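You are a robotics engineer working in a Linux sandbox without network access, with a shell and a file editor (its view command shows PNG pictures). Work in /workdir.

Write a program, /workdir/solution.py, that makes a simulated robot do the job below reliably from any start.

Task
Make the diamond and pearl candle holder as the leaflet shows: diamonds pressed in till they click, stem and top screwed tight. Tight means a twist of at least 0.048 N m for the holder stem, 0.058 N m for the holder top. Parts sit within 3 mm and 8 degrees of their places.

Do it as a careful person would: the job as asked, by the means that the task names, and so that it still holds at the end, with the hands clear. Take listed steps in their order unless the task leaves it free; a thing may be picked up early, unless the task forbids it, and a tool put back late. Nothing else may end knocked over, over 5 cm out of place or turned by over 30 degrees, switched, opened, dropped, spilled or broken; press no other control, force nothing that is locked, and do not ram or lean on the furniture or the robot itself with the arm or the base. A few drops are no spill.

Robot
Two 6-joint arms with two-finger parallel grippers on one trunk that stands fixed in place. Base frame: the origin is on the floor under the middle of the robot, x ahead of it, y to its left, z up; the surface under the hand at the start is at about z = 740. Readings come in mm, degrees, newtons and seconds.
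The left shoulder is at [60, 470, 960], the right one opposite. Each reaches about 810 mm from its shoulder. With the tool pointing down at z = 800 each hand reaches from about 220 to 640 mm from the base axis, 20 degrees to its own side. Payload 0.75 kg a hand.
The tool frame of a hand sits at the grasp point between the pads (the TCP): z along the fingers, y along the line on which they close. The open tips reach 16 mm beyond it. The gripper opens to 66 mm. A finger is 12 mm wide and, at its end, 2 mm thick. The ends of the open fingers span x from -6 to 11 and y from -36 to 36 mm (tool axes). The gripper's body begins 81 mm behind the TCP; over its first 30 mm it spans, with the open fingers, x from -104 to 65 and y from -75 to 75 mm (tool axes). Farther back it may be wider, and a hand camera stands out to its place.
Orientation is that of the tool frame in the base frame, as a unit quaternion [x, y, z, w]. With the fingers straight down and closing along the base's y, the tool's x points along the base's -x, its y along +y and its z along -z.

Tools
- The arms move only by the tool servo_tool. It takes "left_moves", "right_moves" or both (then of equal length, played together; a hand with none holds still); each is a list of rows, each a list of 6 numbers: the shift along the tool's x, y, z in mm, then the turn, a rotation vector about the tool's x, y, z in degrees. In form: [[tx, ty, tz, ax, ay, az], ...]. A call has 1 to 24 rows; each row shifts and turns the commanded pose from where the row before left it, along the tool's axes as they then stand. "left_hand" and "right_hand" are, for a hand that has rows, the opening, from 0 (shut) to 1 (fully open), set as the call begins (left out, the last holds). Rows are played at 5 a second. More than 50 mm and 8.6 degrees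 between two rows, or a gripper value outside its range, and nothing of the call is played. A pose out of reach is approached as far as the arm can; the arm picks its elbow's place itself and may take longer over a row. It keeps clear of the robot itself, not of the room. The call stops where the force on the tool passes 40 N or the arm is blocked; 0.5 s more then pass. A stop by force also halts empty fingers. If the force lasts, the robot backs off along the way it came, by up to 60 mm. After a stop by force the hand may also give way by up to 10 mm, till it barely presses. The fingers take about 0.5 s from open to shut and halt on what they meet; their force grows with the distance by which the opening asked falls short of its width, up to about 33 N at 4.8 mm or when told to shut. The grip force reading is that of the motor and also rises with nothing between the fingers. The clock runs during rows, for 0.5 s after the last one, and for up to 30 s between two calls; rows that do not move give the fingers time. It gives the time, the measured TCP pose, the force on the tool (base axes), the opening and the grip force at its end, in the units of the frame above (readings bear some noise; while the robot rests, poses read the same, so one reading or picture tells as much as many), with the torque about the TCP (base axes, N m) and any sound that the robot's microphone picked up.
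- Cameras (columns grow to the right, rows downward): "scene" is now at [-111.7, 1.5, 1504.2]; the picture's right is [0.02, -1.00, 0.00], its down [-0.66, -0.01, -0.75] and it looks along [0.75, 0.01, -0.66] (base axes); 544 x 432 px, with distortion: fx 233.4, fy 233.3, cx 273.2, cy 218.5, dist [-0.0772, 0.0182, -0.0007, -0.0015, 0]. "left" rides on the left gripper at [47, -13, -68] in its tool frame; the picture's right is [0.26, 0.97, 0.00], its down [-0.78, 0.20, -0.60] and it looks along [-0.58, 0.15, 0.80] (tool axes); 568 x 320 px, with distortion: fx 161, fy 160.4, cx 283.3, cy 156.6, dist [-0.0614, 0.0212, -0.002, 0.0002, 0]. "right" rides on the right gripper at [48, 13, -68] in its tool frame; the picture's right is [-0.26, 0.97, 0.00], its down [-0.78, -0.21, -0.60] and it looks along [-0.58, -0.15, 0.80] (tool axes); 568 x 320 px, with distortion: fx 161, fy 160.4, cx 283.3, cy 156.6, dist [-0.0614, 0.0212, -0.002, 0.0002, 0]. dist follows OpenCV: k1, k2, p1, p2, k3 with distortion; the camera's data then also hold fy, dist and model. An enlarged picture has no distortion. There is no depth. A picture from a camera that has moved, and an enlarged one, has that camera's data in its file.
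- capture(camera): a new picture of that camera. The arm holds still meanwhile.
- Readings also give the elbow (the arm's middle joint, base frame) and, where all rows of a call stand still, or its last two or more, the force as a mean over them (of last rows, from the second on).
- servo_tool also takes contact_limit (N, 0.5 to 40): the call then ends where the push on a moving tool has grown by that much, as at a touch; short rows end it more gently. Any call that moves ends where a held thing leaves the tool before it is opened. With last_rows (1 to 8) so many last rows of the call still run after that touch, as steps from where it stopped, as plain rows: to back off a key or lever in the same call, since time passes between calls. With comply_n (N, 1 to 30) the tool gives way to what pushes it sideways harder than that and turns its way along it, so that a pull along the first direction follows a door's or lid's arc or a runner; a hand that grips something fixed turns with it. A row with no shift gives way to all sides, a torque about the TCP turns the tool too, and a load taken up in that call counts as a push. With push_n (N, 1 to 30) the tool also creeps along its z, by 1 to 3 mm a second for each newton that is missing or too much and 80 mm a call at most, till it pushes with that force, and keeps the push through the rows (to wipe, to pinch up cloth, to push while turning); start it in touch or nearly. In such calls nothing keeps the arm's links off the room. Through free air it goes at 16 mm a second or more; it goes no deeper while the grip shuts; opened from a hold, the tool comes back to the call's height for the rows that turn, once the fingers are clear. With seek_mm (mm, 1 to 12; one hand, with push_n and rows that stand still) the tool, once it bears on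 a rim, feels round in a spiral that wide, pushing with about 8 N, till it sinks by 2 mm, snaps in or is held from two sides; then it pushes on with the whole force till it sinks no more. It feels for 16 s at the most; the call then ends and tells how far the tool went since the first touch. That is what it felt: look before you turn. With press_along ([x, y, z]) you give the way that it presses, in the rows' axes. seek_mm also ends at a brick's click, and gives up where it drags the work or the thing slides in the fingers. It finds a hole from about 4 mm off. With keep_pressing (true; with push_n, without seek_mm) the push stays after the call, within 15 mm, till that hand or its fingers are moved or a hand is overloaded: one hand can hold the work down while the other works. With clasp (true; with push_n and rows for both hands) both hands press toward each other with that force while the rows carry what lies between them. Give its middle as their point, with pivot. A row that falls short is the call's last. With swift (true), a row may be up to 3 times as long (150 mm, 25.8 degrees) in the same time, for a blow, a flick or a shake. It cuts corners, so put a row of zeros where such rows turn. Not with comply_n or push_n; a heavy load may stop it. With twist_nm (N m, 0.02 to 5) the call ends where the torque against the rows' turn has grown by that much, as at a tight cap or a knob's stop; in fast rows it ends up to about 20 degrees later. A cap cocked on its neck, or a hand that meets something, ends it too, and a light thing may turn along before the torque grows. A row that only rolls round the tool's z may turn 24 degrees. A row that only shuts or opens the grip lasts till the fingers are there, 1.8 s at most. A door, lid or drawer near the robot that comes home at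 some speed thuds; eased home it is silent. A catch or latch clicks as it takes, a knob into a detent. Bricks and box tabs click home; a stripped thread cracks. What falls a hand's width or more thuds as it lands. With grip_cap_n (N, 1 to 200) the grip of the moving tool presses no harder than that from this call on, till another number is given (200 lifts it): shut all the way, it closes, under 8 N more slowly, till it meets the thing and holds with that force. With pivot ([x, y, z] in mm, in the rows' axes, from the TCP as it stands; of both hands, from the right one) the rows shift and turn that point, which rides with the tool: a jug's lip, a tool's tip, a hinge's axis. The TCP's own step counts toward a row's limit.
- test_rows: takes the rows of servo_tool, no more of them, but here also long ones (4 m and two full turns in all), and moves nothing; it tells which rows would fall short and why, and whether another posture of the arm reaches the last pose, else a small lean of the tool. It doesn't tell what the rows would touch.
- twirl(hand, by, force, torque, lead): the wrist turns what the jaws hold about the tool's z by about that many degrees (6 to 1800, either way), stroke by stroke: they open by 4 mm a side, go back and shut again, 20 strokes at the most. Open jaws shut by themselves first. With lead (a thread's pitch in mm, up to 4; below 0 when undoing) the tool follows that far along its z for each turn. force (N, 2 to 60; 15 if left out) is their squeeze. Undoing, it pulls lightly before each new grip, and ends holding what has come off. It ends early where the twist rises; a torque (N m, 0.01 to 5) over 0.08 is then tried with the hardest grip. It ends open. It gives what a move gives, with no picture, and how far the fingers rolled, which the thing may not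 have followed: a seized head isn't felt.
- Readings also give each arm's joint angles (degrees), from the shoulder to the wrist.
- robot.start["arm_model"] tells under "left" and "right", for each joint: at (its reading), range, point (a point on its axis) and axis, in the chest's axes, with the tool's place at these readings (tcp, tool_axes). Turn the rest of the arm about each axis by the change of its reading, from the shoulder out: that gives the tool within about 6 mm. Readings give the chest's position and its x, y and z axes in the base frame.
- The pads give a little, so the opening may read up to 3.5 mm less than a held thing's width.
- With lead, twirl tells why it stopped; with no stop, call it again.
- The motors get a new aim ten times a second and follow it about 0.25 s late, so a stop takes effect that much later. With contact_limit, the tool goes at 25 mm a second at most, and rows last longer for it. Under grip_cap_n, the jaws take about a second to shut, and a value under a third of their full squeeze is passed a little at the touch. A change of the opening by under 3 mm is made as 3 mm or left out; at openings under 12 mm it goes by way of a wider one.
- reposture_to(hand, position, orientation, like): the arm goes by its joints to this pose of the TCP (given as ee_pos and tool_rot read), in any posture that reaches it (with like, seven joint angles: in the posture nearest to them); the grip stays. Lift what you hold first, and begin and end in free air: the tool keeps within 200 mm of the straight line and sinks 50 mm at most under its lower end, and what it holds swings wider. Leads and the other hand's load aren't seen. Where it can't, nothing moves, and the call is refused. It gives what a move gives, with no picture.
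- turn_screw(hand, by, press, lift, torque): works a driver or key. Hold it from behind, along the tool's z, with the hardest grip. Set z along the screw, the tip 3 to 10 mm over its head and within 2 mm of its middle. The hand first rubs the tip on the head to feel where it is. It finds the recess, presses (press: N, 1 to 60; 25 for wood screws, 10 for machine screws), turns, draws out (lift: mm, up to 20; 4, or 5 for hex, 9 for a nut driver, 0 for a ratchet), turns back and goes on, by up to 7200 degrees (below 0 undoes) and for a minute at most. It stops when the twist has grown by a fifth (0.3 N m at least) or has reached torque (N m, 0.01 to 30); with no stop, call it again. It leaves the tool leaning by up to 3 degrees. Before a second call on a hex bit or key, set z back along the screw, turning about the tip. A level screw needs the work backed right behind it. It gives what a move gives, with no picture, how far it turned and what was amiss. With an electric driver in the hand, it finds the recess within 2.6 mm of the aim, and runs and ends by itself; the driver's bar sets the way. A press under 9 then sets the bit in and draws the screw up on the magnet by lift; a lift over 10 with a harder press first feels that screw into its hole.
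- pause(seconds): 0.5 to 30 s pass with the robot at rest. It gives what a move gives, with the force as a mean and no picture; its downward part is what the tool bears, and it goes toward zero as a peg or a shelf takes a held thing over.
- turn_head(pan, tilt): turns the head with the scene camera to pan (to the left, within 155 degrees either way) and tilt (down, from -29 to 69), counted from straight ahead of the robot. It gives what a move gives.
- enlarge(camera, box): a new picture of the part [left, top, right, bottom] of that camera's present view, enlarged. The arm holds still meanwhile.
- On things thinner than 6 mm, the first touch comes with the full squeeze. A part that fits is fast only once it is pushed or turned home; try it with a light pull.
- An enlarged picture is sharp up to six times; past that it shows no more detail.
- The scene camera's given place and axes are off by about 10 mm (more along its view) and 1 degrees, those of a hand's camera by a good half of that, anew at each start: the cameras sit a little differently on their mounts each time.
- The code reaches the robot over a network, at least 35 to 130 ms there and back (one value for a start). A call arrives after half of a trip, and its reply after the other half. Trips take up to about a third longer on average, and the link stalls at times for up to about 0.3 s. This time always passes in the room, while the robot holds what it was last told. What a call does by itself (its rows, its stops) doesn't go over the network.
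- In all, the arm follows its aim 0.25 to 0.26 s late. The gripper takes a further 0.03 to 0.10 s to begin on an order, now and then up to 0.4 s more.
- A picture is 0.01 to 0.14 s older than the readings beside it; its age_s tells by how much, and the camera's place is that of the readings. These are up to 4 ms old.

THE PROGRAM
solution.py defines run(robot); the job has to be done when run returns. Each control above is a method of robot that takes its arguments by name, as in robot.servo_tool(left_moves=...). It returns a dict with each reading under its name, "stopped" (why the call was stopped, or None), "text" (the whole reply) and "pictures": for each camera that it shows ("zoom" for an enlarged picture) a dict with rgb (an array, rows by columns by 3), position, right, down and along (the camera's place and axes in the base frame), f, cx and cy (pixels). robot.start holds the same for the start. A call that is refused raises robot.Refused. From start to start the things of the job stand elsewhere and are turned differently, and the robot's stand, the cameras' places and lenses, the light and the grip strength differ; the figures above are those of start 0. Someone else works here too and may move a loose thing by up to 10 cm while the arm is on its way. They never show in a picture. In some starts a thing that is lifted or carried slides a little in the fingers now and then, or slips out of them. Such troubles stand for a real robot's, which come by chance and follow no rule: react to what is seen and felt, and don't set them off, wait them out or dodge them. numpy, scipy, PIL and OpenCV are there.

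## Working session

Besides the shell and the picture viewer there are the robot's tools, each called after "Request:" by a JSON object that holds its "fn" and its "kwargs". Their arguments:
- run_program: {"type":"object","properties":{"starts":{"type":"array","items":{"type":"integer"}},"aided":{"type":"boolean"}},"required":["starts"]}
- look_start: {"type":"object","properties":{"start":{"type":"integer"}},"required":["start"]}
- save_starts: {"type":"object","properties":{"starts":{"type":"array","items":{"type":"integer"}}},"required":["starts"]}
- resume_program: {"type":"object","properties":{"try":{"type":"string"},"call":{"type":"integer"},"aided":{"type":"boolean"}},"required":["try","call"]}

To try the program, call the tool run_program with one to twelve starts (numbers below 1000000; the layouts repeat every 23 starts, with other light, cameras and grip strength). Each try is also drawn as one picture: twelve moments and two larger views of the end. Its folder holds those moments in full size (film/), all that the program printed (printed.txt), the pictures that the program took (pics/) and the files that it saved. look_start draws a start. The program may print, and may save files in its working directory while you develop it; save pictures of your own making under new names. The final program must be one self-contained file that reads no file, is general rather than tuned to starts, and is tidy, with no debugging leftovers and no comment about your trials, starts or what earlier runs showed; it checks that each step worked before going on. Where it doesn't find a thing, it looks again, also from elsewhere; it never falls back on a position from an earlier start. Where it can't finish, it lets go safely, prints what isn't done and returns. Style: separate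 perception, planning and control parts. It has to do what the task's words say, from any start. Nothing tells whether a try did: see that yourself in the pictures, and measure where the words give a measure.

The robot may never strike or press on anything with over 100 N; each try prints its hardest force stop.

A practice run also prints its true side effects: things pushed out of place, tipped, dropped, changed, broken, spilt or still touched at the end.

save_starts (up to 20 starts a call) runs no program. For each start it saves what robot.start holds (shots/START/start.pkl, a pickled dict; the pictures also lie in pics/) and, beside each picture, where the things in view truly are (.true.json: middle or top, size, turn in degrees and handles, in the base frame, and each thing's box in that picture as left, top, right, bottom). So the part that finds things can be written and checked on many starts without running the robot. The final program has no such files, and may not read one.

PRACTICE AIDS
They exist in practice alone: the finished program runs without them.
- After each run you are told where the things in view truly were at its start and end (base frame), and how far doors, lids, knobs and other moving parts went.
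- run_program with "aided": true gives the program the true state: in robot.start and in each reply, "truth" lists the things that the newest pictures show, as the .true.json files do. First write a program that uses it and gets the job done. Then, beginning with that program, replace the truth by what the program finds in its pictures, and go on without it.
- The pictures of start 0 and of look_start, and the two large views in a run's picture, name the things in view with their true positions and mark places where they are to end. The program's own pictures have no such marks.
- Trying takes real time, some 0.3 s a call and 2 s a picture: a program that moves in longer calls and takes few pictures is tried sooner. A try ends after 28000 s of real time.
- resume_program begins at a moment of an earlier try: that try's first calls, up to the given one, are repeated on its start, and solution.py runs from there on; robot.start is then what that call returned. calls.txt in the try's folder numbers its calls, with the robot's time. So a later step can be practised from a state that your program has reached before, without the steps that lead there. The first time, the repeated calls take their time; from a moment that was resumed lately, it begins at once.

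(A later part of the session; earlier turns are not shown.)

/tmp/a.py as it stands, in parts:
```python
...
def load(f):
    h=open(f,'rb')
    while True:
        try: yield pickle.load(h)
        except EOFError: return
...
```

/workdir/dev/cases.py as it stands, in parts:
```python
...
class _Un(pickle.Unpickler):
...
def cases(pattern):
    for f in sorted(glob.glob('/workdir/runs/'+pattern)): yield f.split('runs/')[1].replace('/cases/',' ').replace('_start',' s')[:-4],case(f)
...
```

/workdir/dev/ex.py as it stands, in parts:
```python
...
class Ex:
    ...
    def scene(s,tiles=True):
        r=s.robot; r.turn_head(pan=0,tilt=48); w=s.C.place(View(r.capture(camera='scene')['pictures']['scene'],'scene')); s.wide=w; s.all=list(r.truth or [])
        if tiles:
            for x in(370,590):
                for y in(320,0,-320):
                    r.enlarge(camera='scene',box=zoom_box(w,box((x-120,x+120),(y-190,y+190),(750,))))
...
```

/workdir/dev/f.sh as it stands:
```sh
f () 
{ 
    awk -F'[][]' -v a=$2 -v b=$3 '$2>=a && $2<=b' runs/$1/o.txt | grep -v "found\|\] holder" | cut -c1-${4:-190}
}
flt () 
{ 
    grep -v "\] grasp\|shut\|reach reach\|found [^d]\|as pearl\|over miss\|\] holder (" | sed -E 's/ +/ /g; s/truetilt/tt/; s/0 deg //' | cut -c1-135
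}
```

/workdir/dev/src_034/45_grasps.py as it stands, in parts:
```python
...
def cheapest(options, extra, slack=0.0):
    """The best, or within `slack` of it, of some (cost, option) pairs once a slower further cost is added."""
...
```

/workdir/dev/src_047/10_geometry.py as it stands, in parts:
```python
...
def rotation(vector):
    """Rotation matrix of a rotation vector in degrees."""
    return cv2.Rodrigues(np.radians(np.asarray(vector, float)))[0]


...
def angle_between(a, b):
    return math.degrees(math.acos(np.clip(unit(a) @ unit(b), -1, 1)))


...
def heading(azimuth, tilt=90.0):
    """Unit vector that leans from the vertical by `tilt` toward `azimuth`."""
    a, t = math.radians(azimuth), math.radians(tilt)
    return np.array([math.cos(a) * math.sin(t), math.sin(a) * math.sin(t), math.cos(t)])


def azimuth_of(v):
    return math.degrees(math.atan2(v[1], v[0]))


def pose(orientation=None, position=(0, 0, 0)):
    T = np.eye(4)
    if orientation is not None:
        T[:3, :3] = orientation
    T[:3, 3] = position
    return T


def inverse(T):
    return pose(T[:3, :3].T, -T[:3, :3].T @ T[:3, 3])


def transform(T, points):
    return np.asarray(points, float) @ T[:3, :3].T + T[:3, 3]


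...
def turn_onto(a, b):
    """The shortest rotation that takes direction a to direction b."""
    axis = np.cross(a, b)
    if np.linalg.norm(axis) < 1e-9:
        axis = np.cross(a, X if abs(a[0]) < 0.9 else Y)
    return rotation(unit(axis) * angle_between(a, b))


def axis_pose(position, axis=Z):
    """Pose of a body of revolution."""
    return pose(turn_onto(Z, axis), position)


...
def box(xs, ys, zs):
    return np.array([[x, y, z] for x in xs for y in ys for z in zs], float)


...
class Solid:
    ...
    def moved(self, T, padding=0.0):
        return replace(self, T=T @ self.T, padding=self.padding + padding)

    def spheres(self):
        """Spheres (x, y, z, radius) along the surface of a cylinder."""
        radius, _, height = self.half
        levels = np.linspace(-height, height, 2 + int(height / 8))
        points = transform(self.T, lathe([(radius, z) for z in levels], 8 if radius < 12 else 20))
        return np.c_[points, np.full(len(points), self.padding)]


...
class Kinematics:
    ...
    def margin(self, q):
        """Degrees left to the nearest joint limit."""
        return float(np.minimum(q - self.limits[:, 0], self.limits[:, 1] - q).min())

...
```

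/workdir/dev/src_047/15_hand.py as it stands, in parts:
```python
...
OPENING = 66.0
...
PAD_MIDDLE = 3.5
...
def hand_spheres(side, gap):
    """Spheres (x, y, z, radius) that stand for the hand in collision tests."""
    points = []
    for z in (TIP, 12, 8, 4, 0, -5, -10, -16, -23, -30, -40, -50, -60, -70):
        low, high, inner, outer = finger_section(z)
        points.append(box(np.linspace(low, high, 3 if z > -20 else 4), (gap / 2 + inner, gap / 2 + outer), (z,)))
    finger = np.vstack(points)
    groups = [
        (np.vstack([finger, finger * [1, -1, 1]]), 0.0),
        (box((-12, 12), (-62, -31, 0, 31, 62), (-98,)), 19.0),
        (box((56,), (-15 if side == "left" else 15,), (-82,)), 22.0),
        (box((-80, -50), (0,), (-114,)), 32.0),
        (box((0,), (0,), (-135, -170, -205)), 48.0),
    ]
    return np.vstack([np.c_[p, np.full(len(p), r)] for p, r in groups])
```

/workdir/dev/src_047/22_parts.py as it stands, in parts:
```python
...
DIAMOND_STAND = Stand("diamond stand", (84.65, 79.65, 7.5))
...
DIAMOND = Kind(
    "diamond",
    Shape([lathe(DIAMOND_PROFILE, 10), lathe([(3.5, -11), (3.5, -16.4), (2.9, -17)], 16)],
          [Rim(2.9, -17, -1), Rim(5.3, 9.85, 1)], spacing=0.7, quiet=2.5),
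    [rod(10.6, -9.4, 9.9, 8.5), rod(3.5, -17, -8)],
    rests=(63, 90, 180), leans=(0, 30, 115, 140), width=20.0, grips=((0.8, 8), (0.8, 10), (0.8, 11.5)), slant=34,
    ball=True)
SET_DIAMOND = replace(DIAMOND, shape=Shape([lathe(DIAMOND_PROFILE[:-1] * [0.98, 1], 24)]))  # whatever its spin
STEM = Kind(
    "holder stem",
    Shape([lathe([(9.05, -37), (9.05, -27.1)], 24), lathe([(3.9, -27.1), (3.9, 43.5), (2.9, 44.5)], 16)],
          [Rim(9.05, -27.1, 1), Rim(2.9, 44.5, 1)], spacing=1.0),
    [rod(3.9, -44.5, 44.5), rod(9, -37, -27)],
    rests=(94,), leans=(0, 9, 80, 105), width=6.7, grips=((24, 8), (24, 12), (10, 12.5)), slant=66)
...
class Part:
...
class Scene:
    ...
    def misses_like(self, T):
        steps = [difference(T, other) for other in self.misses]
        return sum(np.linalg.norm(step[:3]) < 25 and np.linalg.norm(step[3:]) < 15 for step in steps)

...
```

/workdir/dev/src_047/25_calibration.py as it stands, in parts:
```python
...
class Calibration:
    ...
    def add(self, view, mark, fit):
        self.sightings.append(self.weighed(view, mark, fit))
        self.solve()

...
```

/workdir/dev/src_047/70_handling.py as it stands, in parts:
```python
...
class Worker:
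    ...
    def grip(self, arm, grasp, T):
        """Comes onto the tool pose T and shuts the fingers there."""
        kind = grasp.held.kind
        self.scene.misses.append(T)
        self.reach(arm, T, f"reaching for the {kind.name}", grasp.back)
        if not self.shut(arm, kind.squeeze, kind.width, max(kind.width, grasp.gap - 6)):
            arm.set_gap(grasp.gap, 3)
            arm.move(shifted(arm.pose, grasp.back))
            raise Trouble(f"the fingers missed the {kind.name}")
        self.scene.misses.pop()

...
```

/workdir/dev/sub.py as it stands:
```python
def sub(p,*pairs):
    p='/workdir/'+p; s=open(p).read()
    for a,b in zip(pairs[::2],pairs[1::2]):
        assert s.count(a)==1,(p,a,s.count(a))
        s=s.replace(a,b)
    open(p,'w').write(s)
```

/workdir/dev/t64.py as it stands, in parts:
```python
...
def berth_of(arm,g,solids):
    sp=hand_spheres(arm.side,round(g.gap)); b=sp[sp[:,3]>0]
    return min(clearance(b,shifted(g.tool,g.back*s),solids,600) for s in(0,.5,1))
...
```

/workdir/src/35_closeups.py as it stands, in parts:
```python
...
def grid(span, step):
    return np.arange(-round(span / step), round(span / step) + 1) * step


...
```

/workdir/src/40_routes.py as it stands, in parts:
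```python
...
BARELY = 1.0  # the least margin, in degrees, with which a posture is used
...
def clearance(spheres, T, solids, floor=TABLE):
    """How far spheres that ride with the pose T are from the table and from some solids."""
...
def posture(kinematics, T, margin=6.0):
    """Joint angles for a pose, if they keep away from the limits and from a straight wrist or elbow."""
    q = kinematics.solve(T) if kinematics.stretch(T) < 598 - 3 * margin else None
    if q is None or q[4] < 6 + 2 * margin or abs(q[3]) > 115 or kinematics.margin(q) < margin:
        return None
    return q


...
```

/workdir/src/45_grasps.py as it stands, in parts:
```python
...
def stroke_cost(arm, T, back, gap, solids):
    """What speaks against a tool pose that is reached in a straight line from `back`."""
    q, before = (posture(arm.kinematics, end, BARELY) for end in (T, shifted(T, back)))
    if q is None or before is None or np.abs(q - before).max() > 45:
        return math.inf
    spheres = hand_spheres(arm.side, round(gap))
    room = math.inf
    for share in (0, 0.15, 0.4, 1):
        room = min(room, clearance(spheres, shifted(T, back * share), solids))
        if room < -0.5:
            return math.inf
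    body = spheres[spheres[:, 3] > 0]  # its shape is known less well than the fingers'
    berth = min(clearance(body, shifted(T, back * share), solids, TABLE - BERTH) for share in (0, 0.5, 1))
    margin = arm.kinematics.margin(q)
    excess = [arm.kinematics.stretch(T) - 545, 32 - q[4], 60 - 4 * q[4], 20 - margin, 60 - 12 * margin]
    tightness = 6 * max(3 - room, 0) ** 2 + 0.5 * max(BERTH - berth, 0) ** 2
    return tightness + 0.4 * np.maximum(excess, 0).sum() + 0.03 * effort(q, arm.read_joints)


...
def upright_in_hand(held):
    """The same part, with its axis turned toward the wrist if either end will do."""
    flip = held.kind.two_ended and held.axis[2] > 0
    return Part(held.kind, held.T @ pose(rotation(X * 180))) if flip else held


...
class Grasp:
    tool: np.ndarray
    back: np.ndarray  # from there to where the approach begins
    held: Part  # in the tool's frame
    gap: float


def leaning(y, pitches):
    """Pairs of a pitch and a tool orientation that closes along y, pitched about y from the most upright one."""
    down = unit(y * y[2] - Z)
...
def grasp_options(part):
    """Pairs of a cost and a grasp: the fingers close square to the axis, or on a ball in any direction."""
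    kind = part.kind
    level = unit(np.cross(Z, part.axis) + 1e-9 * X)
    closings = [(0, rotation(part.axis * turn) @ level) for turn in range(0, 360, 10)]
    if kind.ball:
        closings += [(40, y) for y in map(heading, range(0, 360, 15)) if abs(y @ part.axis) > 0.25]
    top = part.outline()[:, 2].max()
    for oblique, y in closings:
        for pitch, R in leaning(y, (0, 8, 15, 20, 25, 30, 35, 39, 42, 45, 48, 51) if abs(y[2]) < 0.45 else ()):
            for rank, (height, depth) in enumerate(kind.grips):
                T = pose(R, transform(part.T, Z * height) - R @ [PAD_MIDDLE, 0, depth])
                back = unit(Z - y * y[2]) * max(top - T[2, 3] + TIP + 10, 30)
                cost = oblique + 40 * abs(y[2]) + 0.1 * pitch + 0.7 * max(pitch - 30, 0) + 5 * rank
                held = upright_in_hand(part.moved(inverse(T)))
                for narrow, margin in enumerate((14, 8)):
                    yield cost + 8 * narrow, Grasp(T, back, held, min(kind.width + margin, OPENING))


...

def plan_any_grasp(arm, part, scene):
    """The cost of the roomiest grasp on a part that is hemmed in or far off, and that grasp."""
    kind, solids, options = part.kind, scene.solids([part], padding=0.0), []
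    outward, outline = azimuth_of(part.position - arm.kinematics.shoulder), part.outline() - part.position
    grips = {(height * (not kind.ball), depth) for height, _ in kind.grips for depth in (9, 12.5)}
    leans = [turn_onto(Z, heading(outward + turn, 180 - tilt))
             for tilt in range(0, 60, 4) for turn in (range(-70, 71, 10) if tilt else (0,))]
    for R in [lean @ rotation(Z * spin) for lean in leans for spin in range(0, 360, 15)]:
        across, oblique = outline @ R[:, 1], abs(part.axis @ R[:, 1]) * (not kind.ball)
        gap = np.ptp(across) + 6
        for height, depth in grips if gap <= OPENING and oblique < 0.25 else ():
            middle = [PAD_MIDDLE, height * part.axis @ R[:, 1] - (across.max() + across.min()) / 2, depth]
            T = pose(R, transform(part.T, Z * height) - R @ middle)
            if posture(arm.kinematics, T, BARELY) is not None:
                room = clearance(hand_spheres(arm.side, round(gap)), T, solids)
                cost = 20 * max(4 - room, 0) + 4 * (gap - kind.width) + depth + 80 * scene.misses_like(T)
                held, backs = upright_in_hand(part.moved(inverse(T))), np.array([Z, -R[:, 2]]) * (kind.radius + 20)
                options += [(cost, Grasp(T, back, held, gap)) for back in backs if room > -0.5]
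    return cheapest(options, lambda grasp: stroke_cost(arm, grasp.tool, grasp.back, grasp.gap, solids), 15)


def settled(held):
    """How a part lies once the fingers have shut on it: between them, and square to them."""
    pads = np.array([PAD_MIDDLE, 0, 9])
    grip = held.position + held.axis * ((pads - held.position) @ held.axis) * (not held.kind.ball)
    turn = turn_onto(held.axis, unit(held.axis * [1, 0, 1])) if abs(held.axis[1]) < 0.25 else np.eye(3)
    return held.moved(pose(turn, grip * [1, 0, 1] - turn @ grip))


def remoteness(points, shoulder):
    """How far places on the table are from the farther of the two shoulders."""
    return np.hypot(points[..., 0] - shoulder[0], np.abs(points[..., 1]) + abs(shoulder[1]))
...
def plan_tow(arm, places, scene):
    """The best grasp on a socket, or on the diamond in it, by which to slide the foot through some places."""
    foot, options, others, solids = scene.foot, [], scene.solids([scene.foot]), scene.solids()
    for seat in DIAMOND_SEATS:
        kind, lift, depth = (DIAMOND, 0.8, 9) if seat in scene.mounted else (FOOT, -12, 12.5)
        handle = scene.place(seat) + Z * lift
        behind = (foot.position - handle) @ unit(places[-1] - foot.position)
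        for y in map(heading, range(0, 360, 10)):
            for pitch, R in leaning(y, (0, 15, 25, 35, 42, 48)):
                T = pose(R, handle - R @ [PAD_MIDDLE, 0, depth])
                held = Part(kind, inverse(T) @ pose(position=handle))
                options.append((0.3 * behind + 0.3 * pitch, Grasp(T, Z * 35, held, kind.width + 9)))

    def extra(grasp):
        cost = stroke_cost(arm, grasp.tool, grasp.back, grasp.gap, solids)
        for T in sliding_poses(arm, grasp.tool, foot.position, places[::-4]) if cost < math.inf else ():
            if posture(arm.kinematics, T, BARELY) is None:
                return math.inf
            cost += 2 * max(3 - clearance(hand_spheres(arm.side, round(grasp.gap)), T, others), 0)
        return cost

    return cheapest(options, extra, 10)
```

```bash
cd /workdir; ls runs | grep -E "start(3|26|49)$"; for r in $(ls runs | grep -E "start(3|26|49)$"); do echo == $r; grep -h "any_grasp\|Trying\|Not done\|is made\|inspect holder stem" runs/$r/o.txt runs/$r/printed.txt 2>/dev/null | cut -c1-170 | sort -u | head -12; done
```

```text
009_start3
010_start3
014_start3
015_start3
016_start3
017_start3
018_start3
019_start3
020_start3
021_start3
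022_start3
023_start3
024_start3
025_start3
026_start3
029_start3
030_start3
031_start3
032_start3
033_start3
034_start3
035_start3
039_start26
040_start26
041_start3
046_start49
047_start49
== 009_start3
== 010_start3
== 014_start3
== 015_start3
== 016_start3
== 017_start3
== 018_start3
== 019_start3
== 020_start3
== 021_start3
== 022_start3
== 023_start3
== 024_start3
== 025_start3
== 026_start3
== 029_start3
Not done: diamond, holder stem, white pearl, pink pearl, white pearl, holder top, pearl band, candle
Trying again: moving the right arm: stopped in row 2 (right hand): the force on the tool passed its limit at 40 N (the readings are from after the stop); the commanded po
Trying again: no diamond is to be had
Trying again: the diamond does not go into its place
== 030_start3
== 031_start3
== 032_start3
== 033_start3
== 034_start3
Not done: diamond, holder stem, white pearl, pink pearl, white pearl, holder top, pearl band, candle
Trying again: no diamond is to be had
Trying again: the diamond could not be turned upright
Trying again: the diamond does not go into its place
Trying again: the holder is no longer where it was
== 035_start3
Not done: diamond, holder stem, white pearl, pink pearl, white pearl, holder top, pearl band, candle
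Trying again: no diamond is to be had
Trying again: the diamond is no longer where it was
== 039_start26
Not done: pink pearl, white pearl, holder top, pearl band, candle
Trying again: bringing the pink pearl to its place: the held thing has left the tool
Trying again: moving the left arm: the held thing has left the tool
Trying again: moving the right arm: the held thing has left the tool
Trying again: no pink pearl is to be had
[285] grasp plan_any_grasp left 89.8 [ 24. 155.   4.  -0.  12.  27.]
[358] inspect holder stem sup 0.80 n 615 at [574.9 219.8 793.7] tilt 0 moved [-0.8 -0.1  1.8] 1 deg err [-0.1 -0.2  0.7] truetilt 0
[389] inspect holder stem sup 0.49 n 458 at [415.5  81.1 745.2] tilt 96 moved [ 11.3  -0.  -10.1] 9 deg err [ 0.5 -0.9 -1.8] truetilt 94
[393] inspect holder stem sup 0.55 n 575 at [415.   81.1 743.9] tilt 95 moved [-0.6 -0.  -1.3] 3 deg err [-0.  -0.9 -3.1] truetilt 94
[412] inspect holder stem sup 0.61 n 534 at [358.9 200.9 746.7] tilt 94 moved [-1.2  0.5 -5.6] 6 deg err [ 0.9 -0.1 -0.3] truetilt 94
== 040_start26
The candle holder is made.
Trying again: bringing the pearl band to its place: the held thing has left the tool
Trying again: bringing the pink pearl to its place: the held thing has left the tool
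Trying again: moving the left arm: the held thing has left the tool
Trying again: moving the right arm: the held thing has left the tool
Trying again: no pearl band is to be had
Trying again: the holder stem is not in its place
[263] grasp plan_any_grasp left 96.9 [ 24. 156.   4.  -0.  12.  27.]
[330] inspect holder stem sup 0.81 n 614 at [574.8 219.6 793.4] tilt 0 moved [-1.1  0.3  1.4] 1 deg err [-0.2 -0.4  0.4] truetilt 0
[399] inspect holder stem sup 0.48 n 513 at [492.3  69.5 741.5] tilt 100 moved [ 9.8 13.9 -5.6] 165 deg err [ 1.3  0.5 -5.5] truetilt 94
[403] inspect holder stem sup 0.50 n 539 at [490.5  68.3 745.2] tilt 98 moved [-1.8 -1.1  3.6] 2 deg err [-0.5 -0.7 -1.8] truetilt 94
[422] inspect holder stem sup 0.52 n 520 at [359.5 199.9 746.2] tilt 93 moved [-0.1 -1.1 -6.1] 7 deg err [ 0.5 -1.1 -0.8] truetilt 94
== 041_start3
The candle holder is made.
[268] grasp plan_any_grasp left 118.8 [ 24. 156.   4.  -0.  13.  27.]
[335] inspect holder stem sup 0.53 n 446 at [618.3 201.9 754.6] tilt 107 moved [ 18.1   1.9 -15.5] 2 deg err [ 4.3 -3.1 -1.4] truetilt 106
[339] inspect holder stem sup 0.69 n 453 at [614.1 204.6 756.1] tilt 107 moved [-4.2  2.7  1.5] 0 deg err [ 0.1 -0.4  0.1] truetilt 106
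[358] inspect holder stem sup 0.60 n 581 at [328.9 169.3 744.7] tilt 96 moved [-1.1 -1.3 -7.4] 4 deg err [-0.1  0.3 -2.3] truetilt 94
[362] inspect holder stem sup 0.50 n 513 at [330.5 167.  749.1] tilt 96 moved [ 1.6 -2.3  4.4] 2 deg err [ 1.5 -2.   2.1] truetilt 94
[380] inspect holder stem sup 0.58 n 575 at [328.7 170.3 745.9] tilt 94 moved [-1.6 -0.5 -6.7] 6 deg err [-0.3  0.3 -1.1] truetilt 94
[384] inspect holder stem sup 0.53 n 512 at [329.1 170.1 746.9] tilt 92 moved [ 0.4 -0.2  1. ] 1 deg err [ 0.1  0.1 -0.1] truetilt 94
== 046_start49
Not done: holder stem, white pearl, pink pearl, white pearl, holder top, pearl band, candle
Trying again: no holder stem is to be had
Trying again: the holder stem is no longer where it was
Trying again: the holder stem is not in its place
== 047_start49
The candle holder is made.
Trying again: reaching for the diamond: something is in the way
Trying again: reaching for the holder stem: something is in the way
[291] grasp plan_any_grasp left 101.4 [ 24. 156.   4.  -0.  13.  27.]
[321] grasp plan_any_grasp left 137.2 [ 24. 155.   4.   0.  13.  23.]
[382] inspect holder stem sup 0.50 n 615 at [577.8 220.8 793.7] tilt 2 moved [-1.3  1.1  1.9] 3 deg err [-4.2 -0.2  0.7] truetilt 9
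[386] inspect holder stem sup 0.51 n 614 at [577.6 221.1 793.9] tilt 2 moved [-0.2  0.2  0.2] 0 deg err [-4.4  0.1  0.9] truetilt 9
[412] inspect holder stem sup 0.41 n 537 at [612.  229.8 754.5] tilt 102 moved [-16.7  -9.3   7.4] 7 deg err [-2.  -3.2 -1.5] truetilt 106
[416] inspect holder stem sup 0.74 n 441 at [614.2 233.  756.3] tilt 106 moved [2.1 3.2 1.8] 5 deg err [ 0.2 -0.   0.3] truetilt 106
[435] inspect holder stem sup 0.61 n 518 at [357.6 200.5 745.8] tilt 95 moved [-1.6 -0.4 -6.8] 5 deg err [ 0.6 -1.5 -1.2] truetilt 94
```

```bash
cd /workdir; . dev/f.sh; f 047_start49 269 420 170 | head -90; ls runs/047_start49/film
```

```text
[269] === STEP 6 diamond t 504 cpu 75 wall 508
[285] inspect diamond sup 0.49 n 390 at [625.1 167.4 749.7] tilt 180 moved [-0.2  0.8 -0.2] 1 deg err [-0.9 -0.6  0.3] truetilt 180
[285]   as pearl 0.34
[291] inspect diamond sup 0.61 n 383 at [625.1 167.2 749.7] tilt 180 moved [ 0.  -0.2  0.1] 0 deg err [-0.8 -0.8  0.3] truetilt 180
[291]   as pearl 0.31
[291] grasp plan_grasp left inf None
[291] grasp plan_grasp right inf None
[291] grasp plan_grasp left inf None
[291] grasp plan_grasp right inf None
[291] grasp plan_any_grasp left 101.4 [ 24. 156.   4.  -0.  13.  27.]
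[293]   confirm sup 0.63 n 170 at [625.5 167.1 749.7] tilt 180 moved [ 0.3 -0.1 -0. ] 0 deg err [-0.5 -0.9  0.3] truetilt 180
[297]   reach reaching for the diamond [1.88 0.02 3.28] None
[298] TROUBLE reaching for the diamond: something is in the way 
[316] onholder diamond sup 0.29 n 248 at [380.5 -13.  783.6] tilt 119 moved [0. 0. 0.] 0 deg err [17.6  7.3 22.3] truetilt 0
[321] inspect diamond sup 0.66 n 383 at [625.5 167.2 749.5] tilt 179 moved [ 0.5  0.6 -0.4] 0 deg err [-0.4 -0.8  0.1] truetilt 180
[321]   as pearl 0.31
[321] grasp plan_grasp left inf None
[321] grasp plan_grasp right inf None
[321] grasp plan_grasp left inf None
[321] grasp plan_grasp right inf None
[321] grasp plan_any_grasp left 137.2 [ 24. 155.   4.   0.  13.  23.]
[323]   confirm sup 0.69 n 193 at [625.6 167.1 749.3] tilt 180 moved [ 0.  -0.1 -0.2] 0 deg err [-0.4 -0.9 -0.1] truetilt 180
[325]   reach reaching for the diamond [ 0.22 -1.76  1.37] None
[326]   shut 20.7
[329]   held sup 0.68 n 146 at [535.4  36.8 792.9] tilt 175 moved [-0.9  0.1 -0.1] 5 deg err [-0.3 -0.4 -1.5] truetilt 176
[332]   reach putting the diamond down [-0.51  1.11 -0.07] None
[339] inspect diamond sup 0.60 n 424 at [353.8 192.4 749.9] tilt 62 moved [-5.7 -8.7 -1.7] 44 deg err [ 0.1 -0.3 -0.8] truetilt 63
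[339]   as pearl 0.28
[339] grasp plan_grasp left 24.3 [30. 32.  4. -0. 11. 34.]
[342]   confirm sup 0.72 n 211 at [353.8 192.5 749.6] tilt 61 moved [ 0.1  0.1 -0.2] 3 deg err [ 0.4 -0.2 -1.1] truetilt 63
[344]   reach reaching for the diamond [-0.93  0.67 -0.58] None
[345]   shut 20.5
[349]   held sup 0.62 n 164 at [283.5 -35.2 790.1] tilt 14 moved [ 1.1 -0.2 -0.8] 1 deg err [-0.   0.5 -2.3] truetilt 14
[351]   holder sup 0.41 n 521 at [342.2  -0.2 738.4] tilt 0 moved [-0.2  1.7 -1.6] 0 deg err [ 0.3  0.7 -1.6] truetilt 0 yawerr 1
[353]   holder aside [-20.   0.  30.] sup 0.46 n 525 at [342.2  -0.6 737.7] tilt 0 moved [-0.2  1.3 -2.3] 0 deg err [ 0.2  0.4 -2.3] truetilt 0 yawerr 1
[362]   over miss [ 1.  -0.3  1.5] F [-2.0, 2.7, 3.2] gap 20.5 
[363]   in miss [ 0.7 -0.6 -2.2] F [-5.1, 9.1, 11.2] gap 20.5 
[364]   funnel miss [ 0.5  0.3 -7.6] F [-7.1, 10.1, 12.4] gap 20.5 
[364]   down miss [ 0.4  0.4 -0.9] F [-7.1, 10.1, 12.4] gap 20.5 
[367] === STEP 7 holder stem t 707 cpu 126 wall 718
[382] inspect holder stem sup 0.50 n 615 at [577.8 220.8 793.7] tilt 2 moved [-1.3  1.1  1.9] 3 deg err [-4.2 -0.2  0.7] truetilt 9
[386] inspect holder stem sup 0.51 n 614 at [577.6 221.1 793.9] tilt 2 moved [-0.2  0.2  0.2] 0 deg err [-4.4  0.1  0.9] truetilt 9
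[386] grasp plan_grasp left 18.8 [ 8.  6.  1. -0. 32. 21.]
[388]   confirm sup 0.39 n 307 at [577.7 220.3 793.4] tilt 1 moved [ 0.  -0.7 -0.5] 1 deg err [-4.3 -0.7  0.4] truetilt 9
[394]   reach reaching for the holder stem [14.41  4.76 23.93] None
[395] TROUBLE reaching for the holder stem: something is in the way 
[412] inspect holder stem sup 0.41 n 537 at [612.  229.8 754.5] tilt 102 moved [-16.7  -9.3   7.4] 7 deg err [-2.  -3.2 -1.5] truetilt 106
[416] inspect holder stem sup 0.74 n 441 at [614.2 233.  756.3] tilt 106 moved [2.1 3.2 1.8] 5 deg err [ 0.2 -0.   0.3] truetilt 106
[416] grasp plan_grasp left 183.9 [ 22. 126. -16.  -0.  -2.  21.]
[419]   confirm sup 0.51 n 284 at [614.4 232.4 756.1] tilt 107 moved [ 0.2 -0.6 -0.2] 1 deg err [ 0.4 -0.6  0.1] truetilt 106
00_0s.png
01_77s.png
02_171s.png
03_326s.png
04_569s.png
05_753s.png
06_898s.png
07_1044s.png
08_1308s.png
09_1419s.png
10_1443s.png
11_1594s.png
```

```bash
cd /workdir; python3 -c "
from PIL import Image
im=Image.open('runs/047_start49/film/04_569s.png'); print(im.size)
"; ls runs/047_start49
```

```text
(640, 400)
calls.txt
cases
film
film.png
fits
log.pks
o.txt
pics
printed.txt
solution.py
step01.pkl
step02.pkl
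step03.pkl
step04.pkl
step05.pkl
step06.pkl
step07.pkl
step08.pkl
step09.pkl
step10.pkl
step11.pkl
step12.pkl
step13.pkl
```

View /workdir/runs/047_start49/film/04_569s.png

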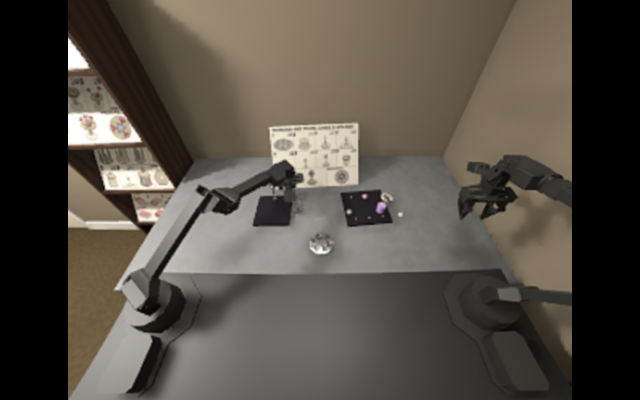

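```bash
cd /workdir; cat > dev/t65.py <<'E'
# fine search of grasps on the far diamond; stem top in the tool's frame
exec(open('/workdir/dev/cases.py').read())
import sys
np.set_printoptions(precision=0,suppress=True,linewidth=200)
job,n0,_=_Un(open('/workdir/runs/047_start49/step06.pkl','rb')).load(); scene=job.scene; arm=job.rig.arms[0]
part=[p for p in scene.loose if p.kind is DIAMOND][0]; part.T=axis_pose(np.array([625.5,167.1,749.7]),-Z)
stem=[p for p in scene.loose if p.kind is STEM][0]; stem.T=pose(position=(574.8,219.7,792.8))
print('stand',scene.stands[DIAMOND_STAND][:3,3],azimuth_of(scene.stands[DIAMOND_STAND][:3,0]))
solids=scene.solids([part,stem],0); outward=azimuth_of(part.position-arm.kinematics.shoulder)
line=stem.position+np.outer(np.arange(-20,41,2),Z); out=[]
def boxd(p,c,h):
    e=np.abs(p-c)-h; return (np.linalg.norm(np.maximum(e,0),axis=1)+np.minimum(e.max(1),0)).min()-3.9
for tilt in range(12,64,2):
  for turn in range(-90,91,5):
    lean=turn_onto(Z,heading(outward+turn,180-tilt))
    for spin in range(0,360,5):
        R=lean@rotation(Z*spin); T=pose(R,part.position-R@[PAD_MIDDLE,0,12.5])
        p=transform(inverse(T),line); rail=boxd(p,[0,0,-99],[31,77,18])
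        if rail<4: continue
        if posture(arm.kinematics,T,BARELY) is None: continue
        sp=hand_spheres('left',27); room=clearance(sp,T,solids)
        if room<0: continue
        st=clearance(sp,T,stem.solids(),600)
        out.append((min(rail,st),rail,st,room,tilt,turn,spin,*p[-1]))
out.sort(reverse=True); print(len(out))
for o in out[:12]: print(np.array(o))
print('room>1.5')
for o in [o for o in out if o[3]>1.5][:8]: print(np.array(o))
for B in (0,16):
    BERTH=B; c,g=plan_any_grasp(arm,part,scene); print(B,c,transform(inverse(g.tool),line[-1]+Z*4.5),g.back)
E
time python3 dev/t65.py
```

```text
stand [520. 219. 740.] 0.11949255395721028
49
[ 10.  10.  11.   0.  36.  55. 235.  -2. -76. -67.]
[  9.  10.   9.   0.  36.  55. 240.  -8. -76. -67.]
[  9.   9.   9.   1.  34.  55. 235.  -4. -75. -68.]
[  8.   8.  13.   0.  24.  55. 255. -39. -57. -72.]
[  8.   8.   9.   2.  32.  55. 230.  -0. -74. -69.]
[  7.   7.   7.   0.  38.  50. 230.  -2. -74. -70.]
[  7.   9.   7.   0.  34.  55. 240. -11. -74. -68.]
[  7.   8.   7.   1.  32.  55. 235.  -7. -74. -69.]
[  7.   7.   7.   2.  30.  55. 230.  -3. -73. -70.]
[  7.   7.   7.   1.  38.  50. 225.   4. -74. -70.]
[  6.   7.   6.   2.  30.  55. 225.   4. -73. -70.]
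[  6.   6.   6.   3.  28.  55. 225.   1. -73. -71.]
room>1.5
[  8.   8.   9.   2.  32.  55. 230.  -0. -74. -69.]
[  7.   7.   7.   2.  30.  55. 230.  -3. -73. -70.]
[  6.   7.   6.   2.  30.  55. 225.   4. -73. -70.]
[  6.   6.   6.   3.  28.  55. 225.   1. -73. -71.]
[  5.   5.   5.   2.  34.  50. 225.  -1. -72. -72.]
[  5.   5.   5.   3.  26.  55. 225.  -2. -72. -72.]
[  5.   6.   5.   2.  28.  55. 230.  -6. -72. -71.]
[  5.   6.   5.   3.  28.  55. 220.   7. -73. -71.]
0 117.2456405716272 [ -2. -71. -76.] [ 0.  0. 37.]
16 198.89985303839427 [ -2. -71. -76.] [ 0.  0. 37.]
real	0m11.366s
user	0m11.453s
sys	0m0.060s
```

```bash
cd /workdir; python3 - <<'E'
import re
s=open('src/45_grasps.py').read()
a=s.index('def plan_any_grasp'); b=s.index('def settled')
new='''def plan_any_grasp(arm, part, scene):
    """The cost of the roomiest grasp on a part that is hemmed in or far off, and that grasp."""
    kind, solids = part.kind, scene.solids([part], padding=0.0)
    outward, outline = azimuth_of(part.position - arm.kinematics.shoulder), part.outline() - part.position
    grips = {(height * (not kind.ball), depth) for height, _ in kind.grips for depth in (9, 12.5)}

    def options(R):
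        across, oblique = outline @ R[:, 1], abs(part.axis @ R[:, 1]) * (not kind.ball)
        gap = np.ptp(across) + 6
        for height, depth in grips if gap <= OPENING and oblique < 0.25 else ():
            middle = [PAD_MIDDLE, height * part.axis @ R[:, 1] - (across.max() + across.min()) / 2, depth]
            T = pose(R, transform(part.T, Z * height) - R @ middle)
            if posture(arm.kinematics, T, BARELY) is not None:
                room = clearance(hand_spheres(arm.side, round(gap)), T, solids)
                cost = 20 * max(4 - room, 0) + 4 * (gap - kind.width) + depth + 80 * scene.misses_like(T)
                held, backs = upright_in_hand(part.moved(inverse(T))), np.array([Z, -R[:, 2]]) * (kind.radius + 20)
                yield from [(cost, Grasp(T, back, held, gap)) for back in backs if room > -0.5]

    def best_of(orientations):
        return cheapest([option for R in orientations for option in options(R)],
                        lambda grasp: stroke_cost(arm, grasp.tool, grasp.back, grasp.gap, solids), 5)

    leans = [turn_onto(Z, heading(outward + turn, 180 - tilt))
             for tilt in range(0, 60, 4) for turn in (range(-70, 71, 10) if tilt else (0,))]
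    cost, grasp = best_of(lean @ rotation(Z * spin) for lean in leans for spin in range(0, 360, 15))
    for step in (2.5, 1.5) if grasp else ():
        cost, grasp = best_of(grasp.tool[:3, :3] @ rotation(turn) for turn in box(*[grid(4 * step, step)] * 3))
    return cost, grasp


'''
open('src/45_grasps.py','w').write(s[:a]+new+s[b:])
exec(open('dev/sub.py').read())
sub('src/15_hand.py','''        (box((-12, 12), (-62, -31, 0, 31, 62), (-98,)), 19.0),
''','''        (box((-13, 0, 13), np.linspace(-69, 69, 13), (-87,)), 7.0),
        (box((-12, 12), (-62, -31, 0, 31, 62), (-98,)), 19.0),
''')
E
cat > dev/t66.py <<'E'
exec(open('/workdir/dev/cases.py').read())
np.set_printoptions(precision=0,suppress=True,linewidth=200)
job,n0,_=_Un(open('/workdir/runs/047_start49/step06.pkl','rb')).load(); scene=job.scene; arm=job.rig.arms[0]
part=[p for p in scene.loose if p.kind is DIAMOND][0]; part.T=axis_pose(np.array([625.5,167.1,749.7]),-Z)
stem=[p for p in scene.loose if p.kind is STEM][0]; print(stem.position,stem.axis)
true=Part(STEM,pose(position=(574.8,219.7,792.8)))
for T in (stem.T,true.T):
  stem.T=T
  for B in (0,16,20):
    BERTH=B; t=time.time(); c,g=plan_any_grasp(arm,part,scene); sp=hand_spheres('left',round(g.gap))
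    print(B,round(c),'tilt %.0f'%angle_between(g.tool[:3,2],-Z),transform(inverse(g.tool),true.position+Z*44.5),g.back,'room %.1f stem %.1f'%(clearance(sp,g.tool,scene.solids([part,stem],0)),clearance(sp,g.tool,true.solids(),600)),'margin %.1f'%arm.kinematics.margin(posture(arm.kinematics,g.tool,1)),'%.0fs'%(time.time()-t))
E
python3 dev/t66.py
```

```text
[576. 219. 792.] [-0. -0.  1.]
0 82 tilt 28 [  9. -71. -76.] [ 0.  0. 37.] room 3.4 stem 2.9 margin 4.0 4s
16 161 tilt 27 [  7. -72. -76.] [ 0.  0. 37.] room 3.4 stem 3.2 margin 3.0 6s
20 225 tilt 23 [-30. -56. -81.] [ 0.  0. 37.] room 2.0 stem 4.9 margin 5.1 6s
0 92 tilt 28 [  8. -71. -76.] [ 0.  0. 37.] room 3.4 stem 2.9 margin 4.1 4s
16 158 tilt 27 [ 10. -73. -75.] [ 0.  0. 37.] room 3.5 stem 4.9 margin 1.4 6s
20 225 tilt 23 [-30. -56. -81.] [ 0.  0. 37.] room 2.0 stem 4.9 margin 5.1 6s
```

```bash
cd /workdir; python3 - <<'E'
exec(open('dev/sub.py').read())
sub('src/45_grasps.py','''    grips = {(height * (not kind.ball), depth) for height, _ in kind.grips for depth in (9, 12.5)}

    def options(R):
        across, oblique = outline @ R[:, 1], abs(part.axis @ R[:, 1]) * (not kind.ball)
        gap = np.ptp(across) + 6
        for height, depth in grips if gap <= OPENING and oblique < 0.25 else ():
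''','''    grips = list({(height * (not kind.ball), depth, kind.width) for height, _ in kind.grips for depth in (9, 12.5)})

    def options(R):
        across, square = outline @ R[:, 1], abs(part.axis @ R[:, 1]) < 0.25
        gap, peg_first = np.ptp(across) + 6, kind is DIAMOND and square and part.axis @ R[:, 2] > 0.75
        for height, depth, width in grips + [PEG_GRIP] * int(peg_first) if gap <= OPENING and (square or kind.ball) else ():
''','4 * (gap - kind.width) + depth','4 * (gap - width) + depth','Grasp(T, back, held, gap)) for back','Grasp(T, back, held, gap, width)) for back',
'''    gap: float


def leaning''','''    gap: float
    width: float  # the opening that the fingers should read once they are shut


def leaning''','Grasp(T, back, held, min(kind.width + margin, OPENING))','Grasp(T, back, held, min(kind.width + margin, OPENING), kind.width)',
'Grasp(T, Z * 35, held, kind.width + 9)','Grasp(T, Z * 35, held, kind.width + 9, kind.width)')
sub('src/70_handling.py','kind.squeeze, kind.width, max(kind.width, grasp.gap - 6))','kind.squeeze, grasp.width, max(kind.width, grasp.gap - 6))')
sub('src/22_parts.py','''SET_DIAMOND =''','''PEG_GRIP = (-14.5, 12.5, 6.0)  # height, depth and width of the grip on a diamond that lies with its peg up
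SET_DIAMOND =''')
E
python3 dev/t66.py
```

```text
[576. 219. 792.] [-0. -0.  1.]
0 83 tilt 28 [ 40.  22. -82.] [ 0.  0. 37.] room 5.9 stem 11.2 margin 15.7 5s
16 95 tilt 31 [-39.  49. -65.] [ 0.  0. 37.] room 5.2 stem 8.9 margin 9.3 8s
20 100 tilt 28 [ 38. -52. -68.] [ 0.  0. 37.] room 6.2 stem 9.7 margin 9.6 8s
0 83 tilt 28 [ 40.  22. -82.] [ 0.  0. 37.] room 5.9 stem 11.2 margin 15.7 5s
16 95 tilt 31 [-39.  49. -65.] [ 0.  0. 37.] room 5.2 stem 8.9 margin 9.3 8s
20 100 tilt 26 [ 38. -52. -67.] [ 0.  0. 37.] room 6.6 stem 10.9 margin 8.2 9s
```

```bash
cd /workdir; python3 - <<'E'
exec(open('dev/sub.py').read())
sub('src/45_grasps.py',"body = spheres[spheres[:, 3] > 0]  # its shape is known less well than the fingers'","body = spheres[spheres[:, 2] < -45]  # its shape is known less well than the fingertips'",
'''        gap, peg_first = np.ptp(across) + 6, kind is DIAMOND and square and part.axis @ R[:, 2] > 0.75
        for height, depth, width in grips + [PEG_GRIP] * int(peg_first) if gap <= OPENING and (square or kind.ball) else ():
''','''        gap, by_peg = np.ptp(across) + 6, [PEG_GRIP] if kind is DIAMOND and part.axis @ R[:, 2] > 0.75 else []
        for height, depth, width in () if gap > OPENING else grips + by_peg if square else grips * kind.ball:
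''')
E
sed -i 's/b=sp\[sp\[:,3\]>0\]/b=sp[sp[:,2]<-45]/' dev/t64.py
python3 dev/t66.py; (timeout 500 python3 dev/t64.py '047_start49/step0[2-7].pkl' '043_start5[2348]/step*.pkl' 2>&1 | grep -- "->\|any\|none\|Error" | cut -c1-200)
```

```text
[576. 219. 792.] [-0. -0.  1.]
0 83 tilt 28 [ 40.  22. -82.] [ 0.  0. 37.] room 5.9 stem 11.2 margin 15.7 5s
16 100 tilt 31 [ 46. -50. -65.] [ 0.  0. 37.] room 5.5 stem 14.5 margin 8.3 8s
20 111 tilt 34 [-49.  49. -59.] [ 0.  0. 37.] room 4.4 stem 17.4 margin 5.6 8s
0 83 tilt 28 [ 40.  22. -82.] [ 0.  0. 37.] room 5.9 stem 11.2 margin 15.7 5s
16 100 tilt 31 [ 46. -50. -65.] [ 0.  0. 37.] room 5.5 stem 14.5 margin 8.3 8s
20 109 tilt 29 [ 44. -56. -62.] [ 0.  0. 37.] room 6.9 stem 17.0 margin 5.0 9s
047_start49/step04 diamond [510. 165. 772.] grasp left c22 tilt 8 held 25 berth 26 0s 1s -> grasp left c22 tilt 10 held 25 berth 22
047_start49/step06 diamond [625. 167. 750.] any_grasp left c82 tilt 29 held 152 berth 12 6s 7s -> any_grasp left c86 tilt 28 held 152 berth 14
043_start52/step03 diamond [512. 117. 766.] grasp left c168 tilt 8 held 80 berth 8 2s 3s -> grasp left c172 tilt 20 held 68 berth 18
043_start52/step06 diamond [602.  23. 751.] grasp left c251 tilt 36 held 99 berth 4 1s 1s -> grasp left c320 tilt 35 held 93 berth 8
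043_start53/step06 diamond [ 764. -235.  751.] any_grasp right c109 tilt 51 held 163 berth 20 6s 6s 
043_start54/step05 diamond [ 587. -188.  763.] grasp right c305 tilt 24 held 127 berth 5 25s 25s -> grasp right c319 tilt 24 held 127 berth 36
043_start54/step10 white pearl [ 647. -188.  750.] grasp right c55 tilt 20 held 21 berth 5 2s 2s -> grasp right c113 tilt 20 held 21 berth 9
043_start54/step12 pearl band [ 433. -351.  768.] grasp right c177 tilt 39 held 52 berth 13 0s 1s -> grasp right c179 tilt 39 held 50 berth 48
043_start58/step02 diamond [513. 215. 771.] grasp left c19 tilt 15 held 19 berth 12 0s 0s -> grasp left c12 tilt 8 held 26 berth 18
```

```bash
cd /workdir; python3 - <<'E'
s=open('src/45_grasps.py').read()
a=s.index('def plan_any_grasp'); b=s.index('    def best_of')
new='''def possible_grips(part, R):
    """Heights, depths and widths of the grips that a hand with the orientation R can have on a part."""
    kind, square = part.kind, abs(part.axis @ R[:, 1]) < 0.25
    grips = {(height * (not kind.ball), depth, kind.width) for height, _ in kind.grips for depth in (9, 12.5)}
    if kind is DIAMOND and square and part.axis @ R[:, 2] > 0.75:
        grips.add(PEG_GRIP)
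    return grips if square or kind.ball else ()


def plan_any_grasp(arm, part, scene):
    """The cost of the roomiest grasp on a part that is hemmed in or far off, and that grasp."""
    kind, solids = part.kind, scene.solids([part], padding=0.0)
    outward, outline = azimuth_of(part.position - arm.kinematics.shoulder), part.outline() - part.position

    def options(R):
        across = outline @ R[:, 1]
        gap = np.ptp(across) + 6
        for height, depth, width in possible_grips(part, R) if gap <= OPENING else ():
            middle = [PAD_MIDDLE, height * part.axis @ R[:, 1] - (across.max() + across.min()) / 2, depth]
            T = pose(R, transform(part.T, Z * height) - R @ middle)
            if posture(arm.kinematics, T, BARELY) is not None:
                room = clearance(hand_spheres(arm.side, round(gap)), T, solids)
                cost = 20 * max(4 - room, 0) + 4 * (gap - width) + depth + 80 * scene.misses_like(T)
                held, backs = upright_in_hand(part.moved(inverse(T))), np.array([Z, -R[:, 2]]) * (kind.radius + 20)
                yield from [(cost, Grasp(T, back, held, gap, width)) for back in backs if room > -0.5]

'''
open('src/45_grasps.py','w').write(s[:a]+new+s[b:])
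E
python3 dev/t66.py; dev/build.sh ""
```

```text
[576. 219. 792.] [-0. -0.  1.]
0 83 tilt 28 [ 40.  22. -82.] [ 0.  0. 37.] room 5.9 stem 11.2 margin 15.7 5s
16 100 tilt 31 [ 46. -50. -65.] [ 0.  0. 37.] room 5.5 stem 14.5 margin 8.3 8s
20 111 tilt 34 [-49.  49. -59.] [ 0.  0. 37.] room 4.4 stem 17.4 margin 5.6 8s
0 83 tilt 28 [ 40.  22. -82.] [ 0.  0. 37.] room 5.9 stem 11.2 margin 15.7 5s
16 100 tilt 31 [ 46. -50. -65.] [ 0.  0. 37.] room 5.5 stem 14.5 margin 8.3 8s
20 109 tilt 29 [ 44. -56. -62.] [ 0.  0. 37.] room 6.9 stem 17.0 margin 5.0 9s
```

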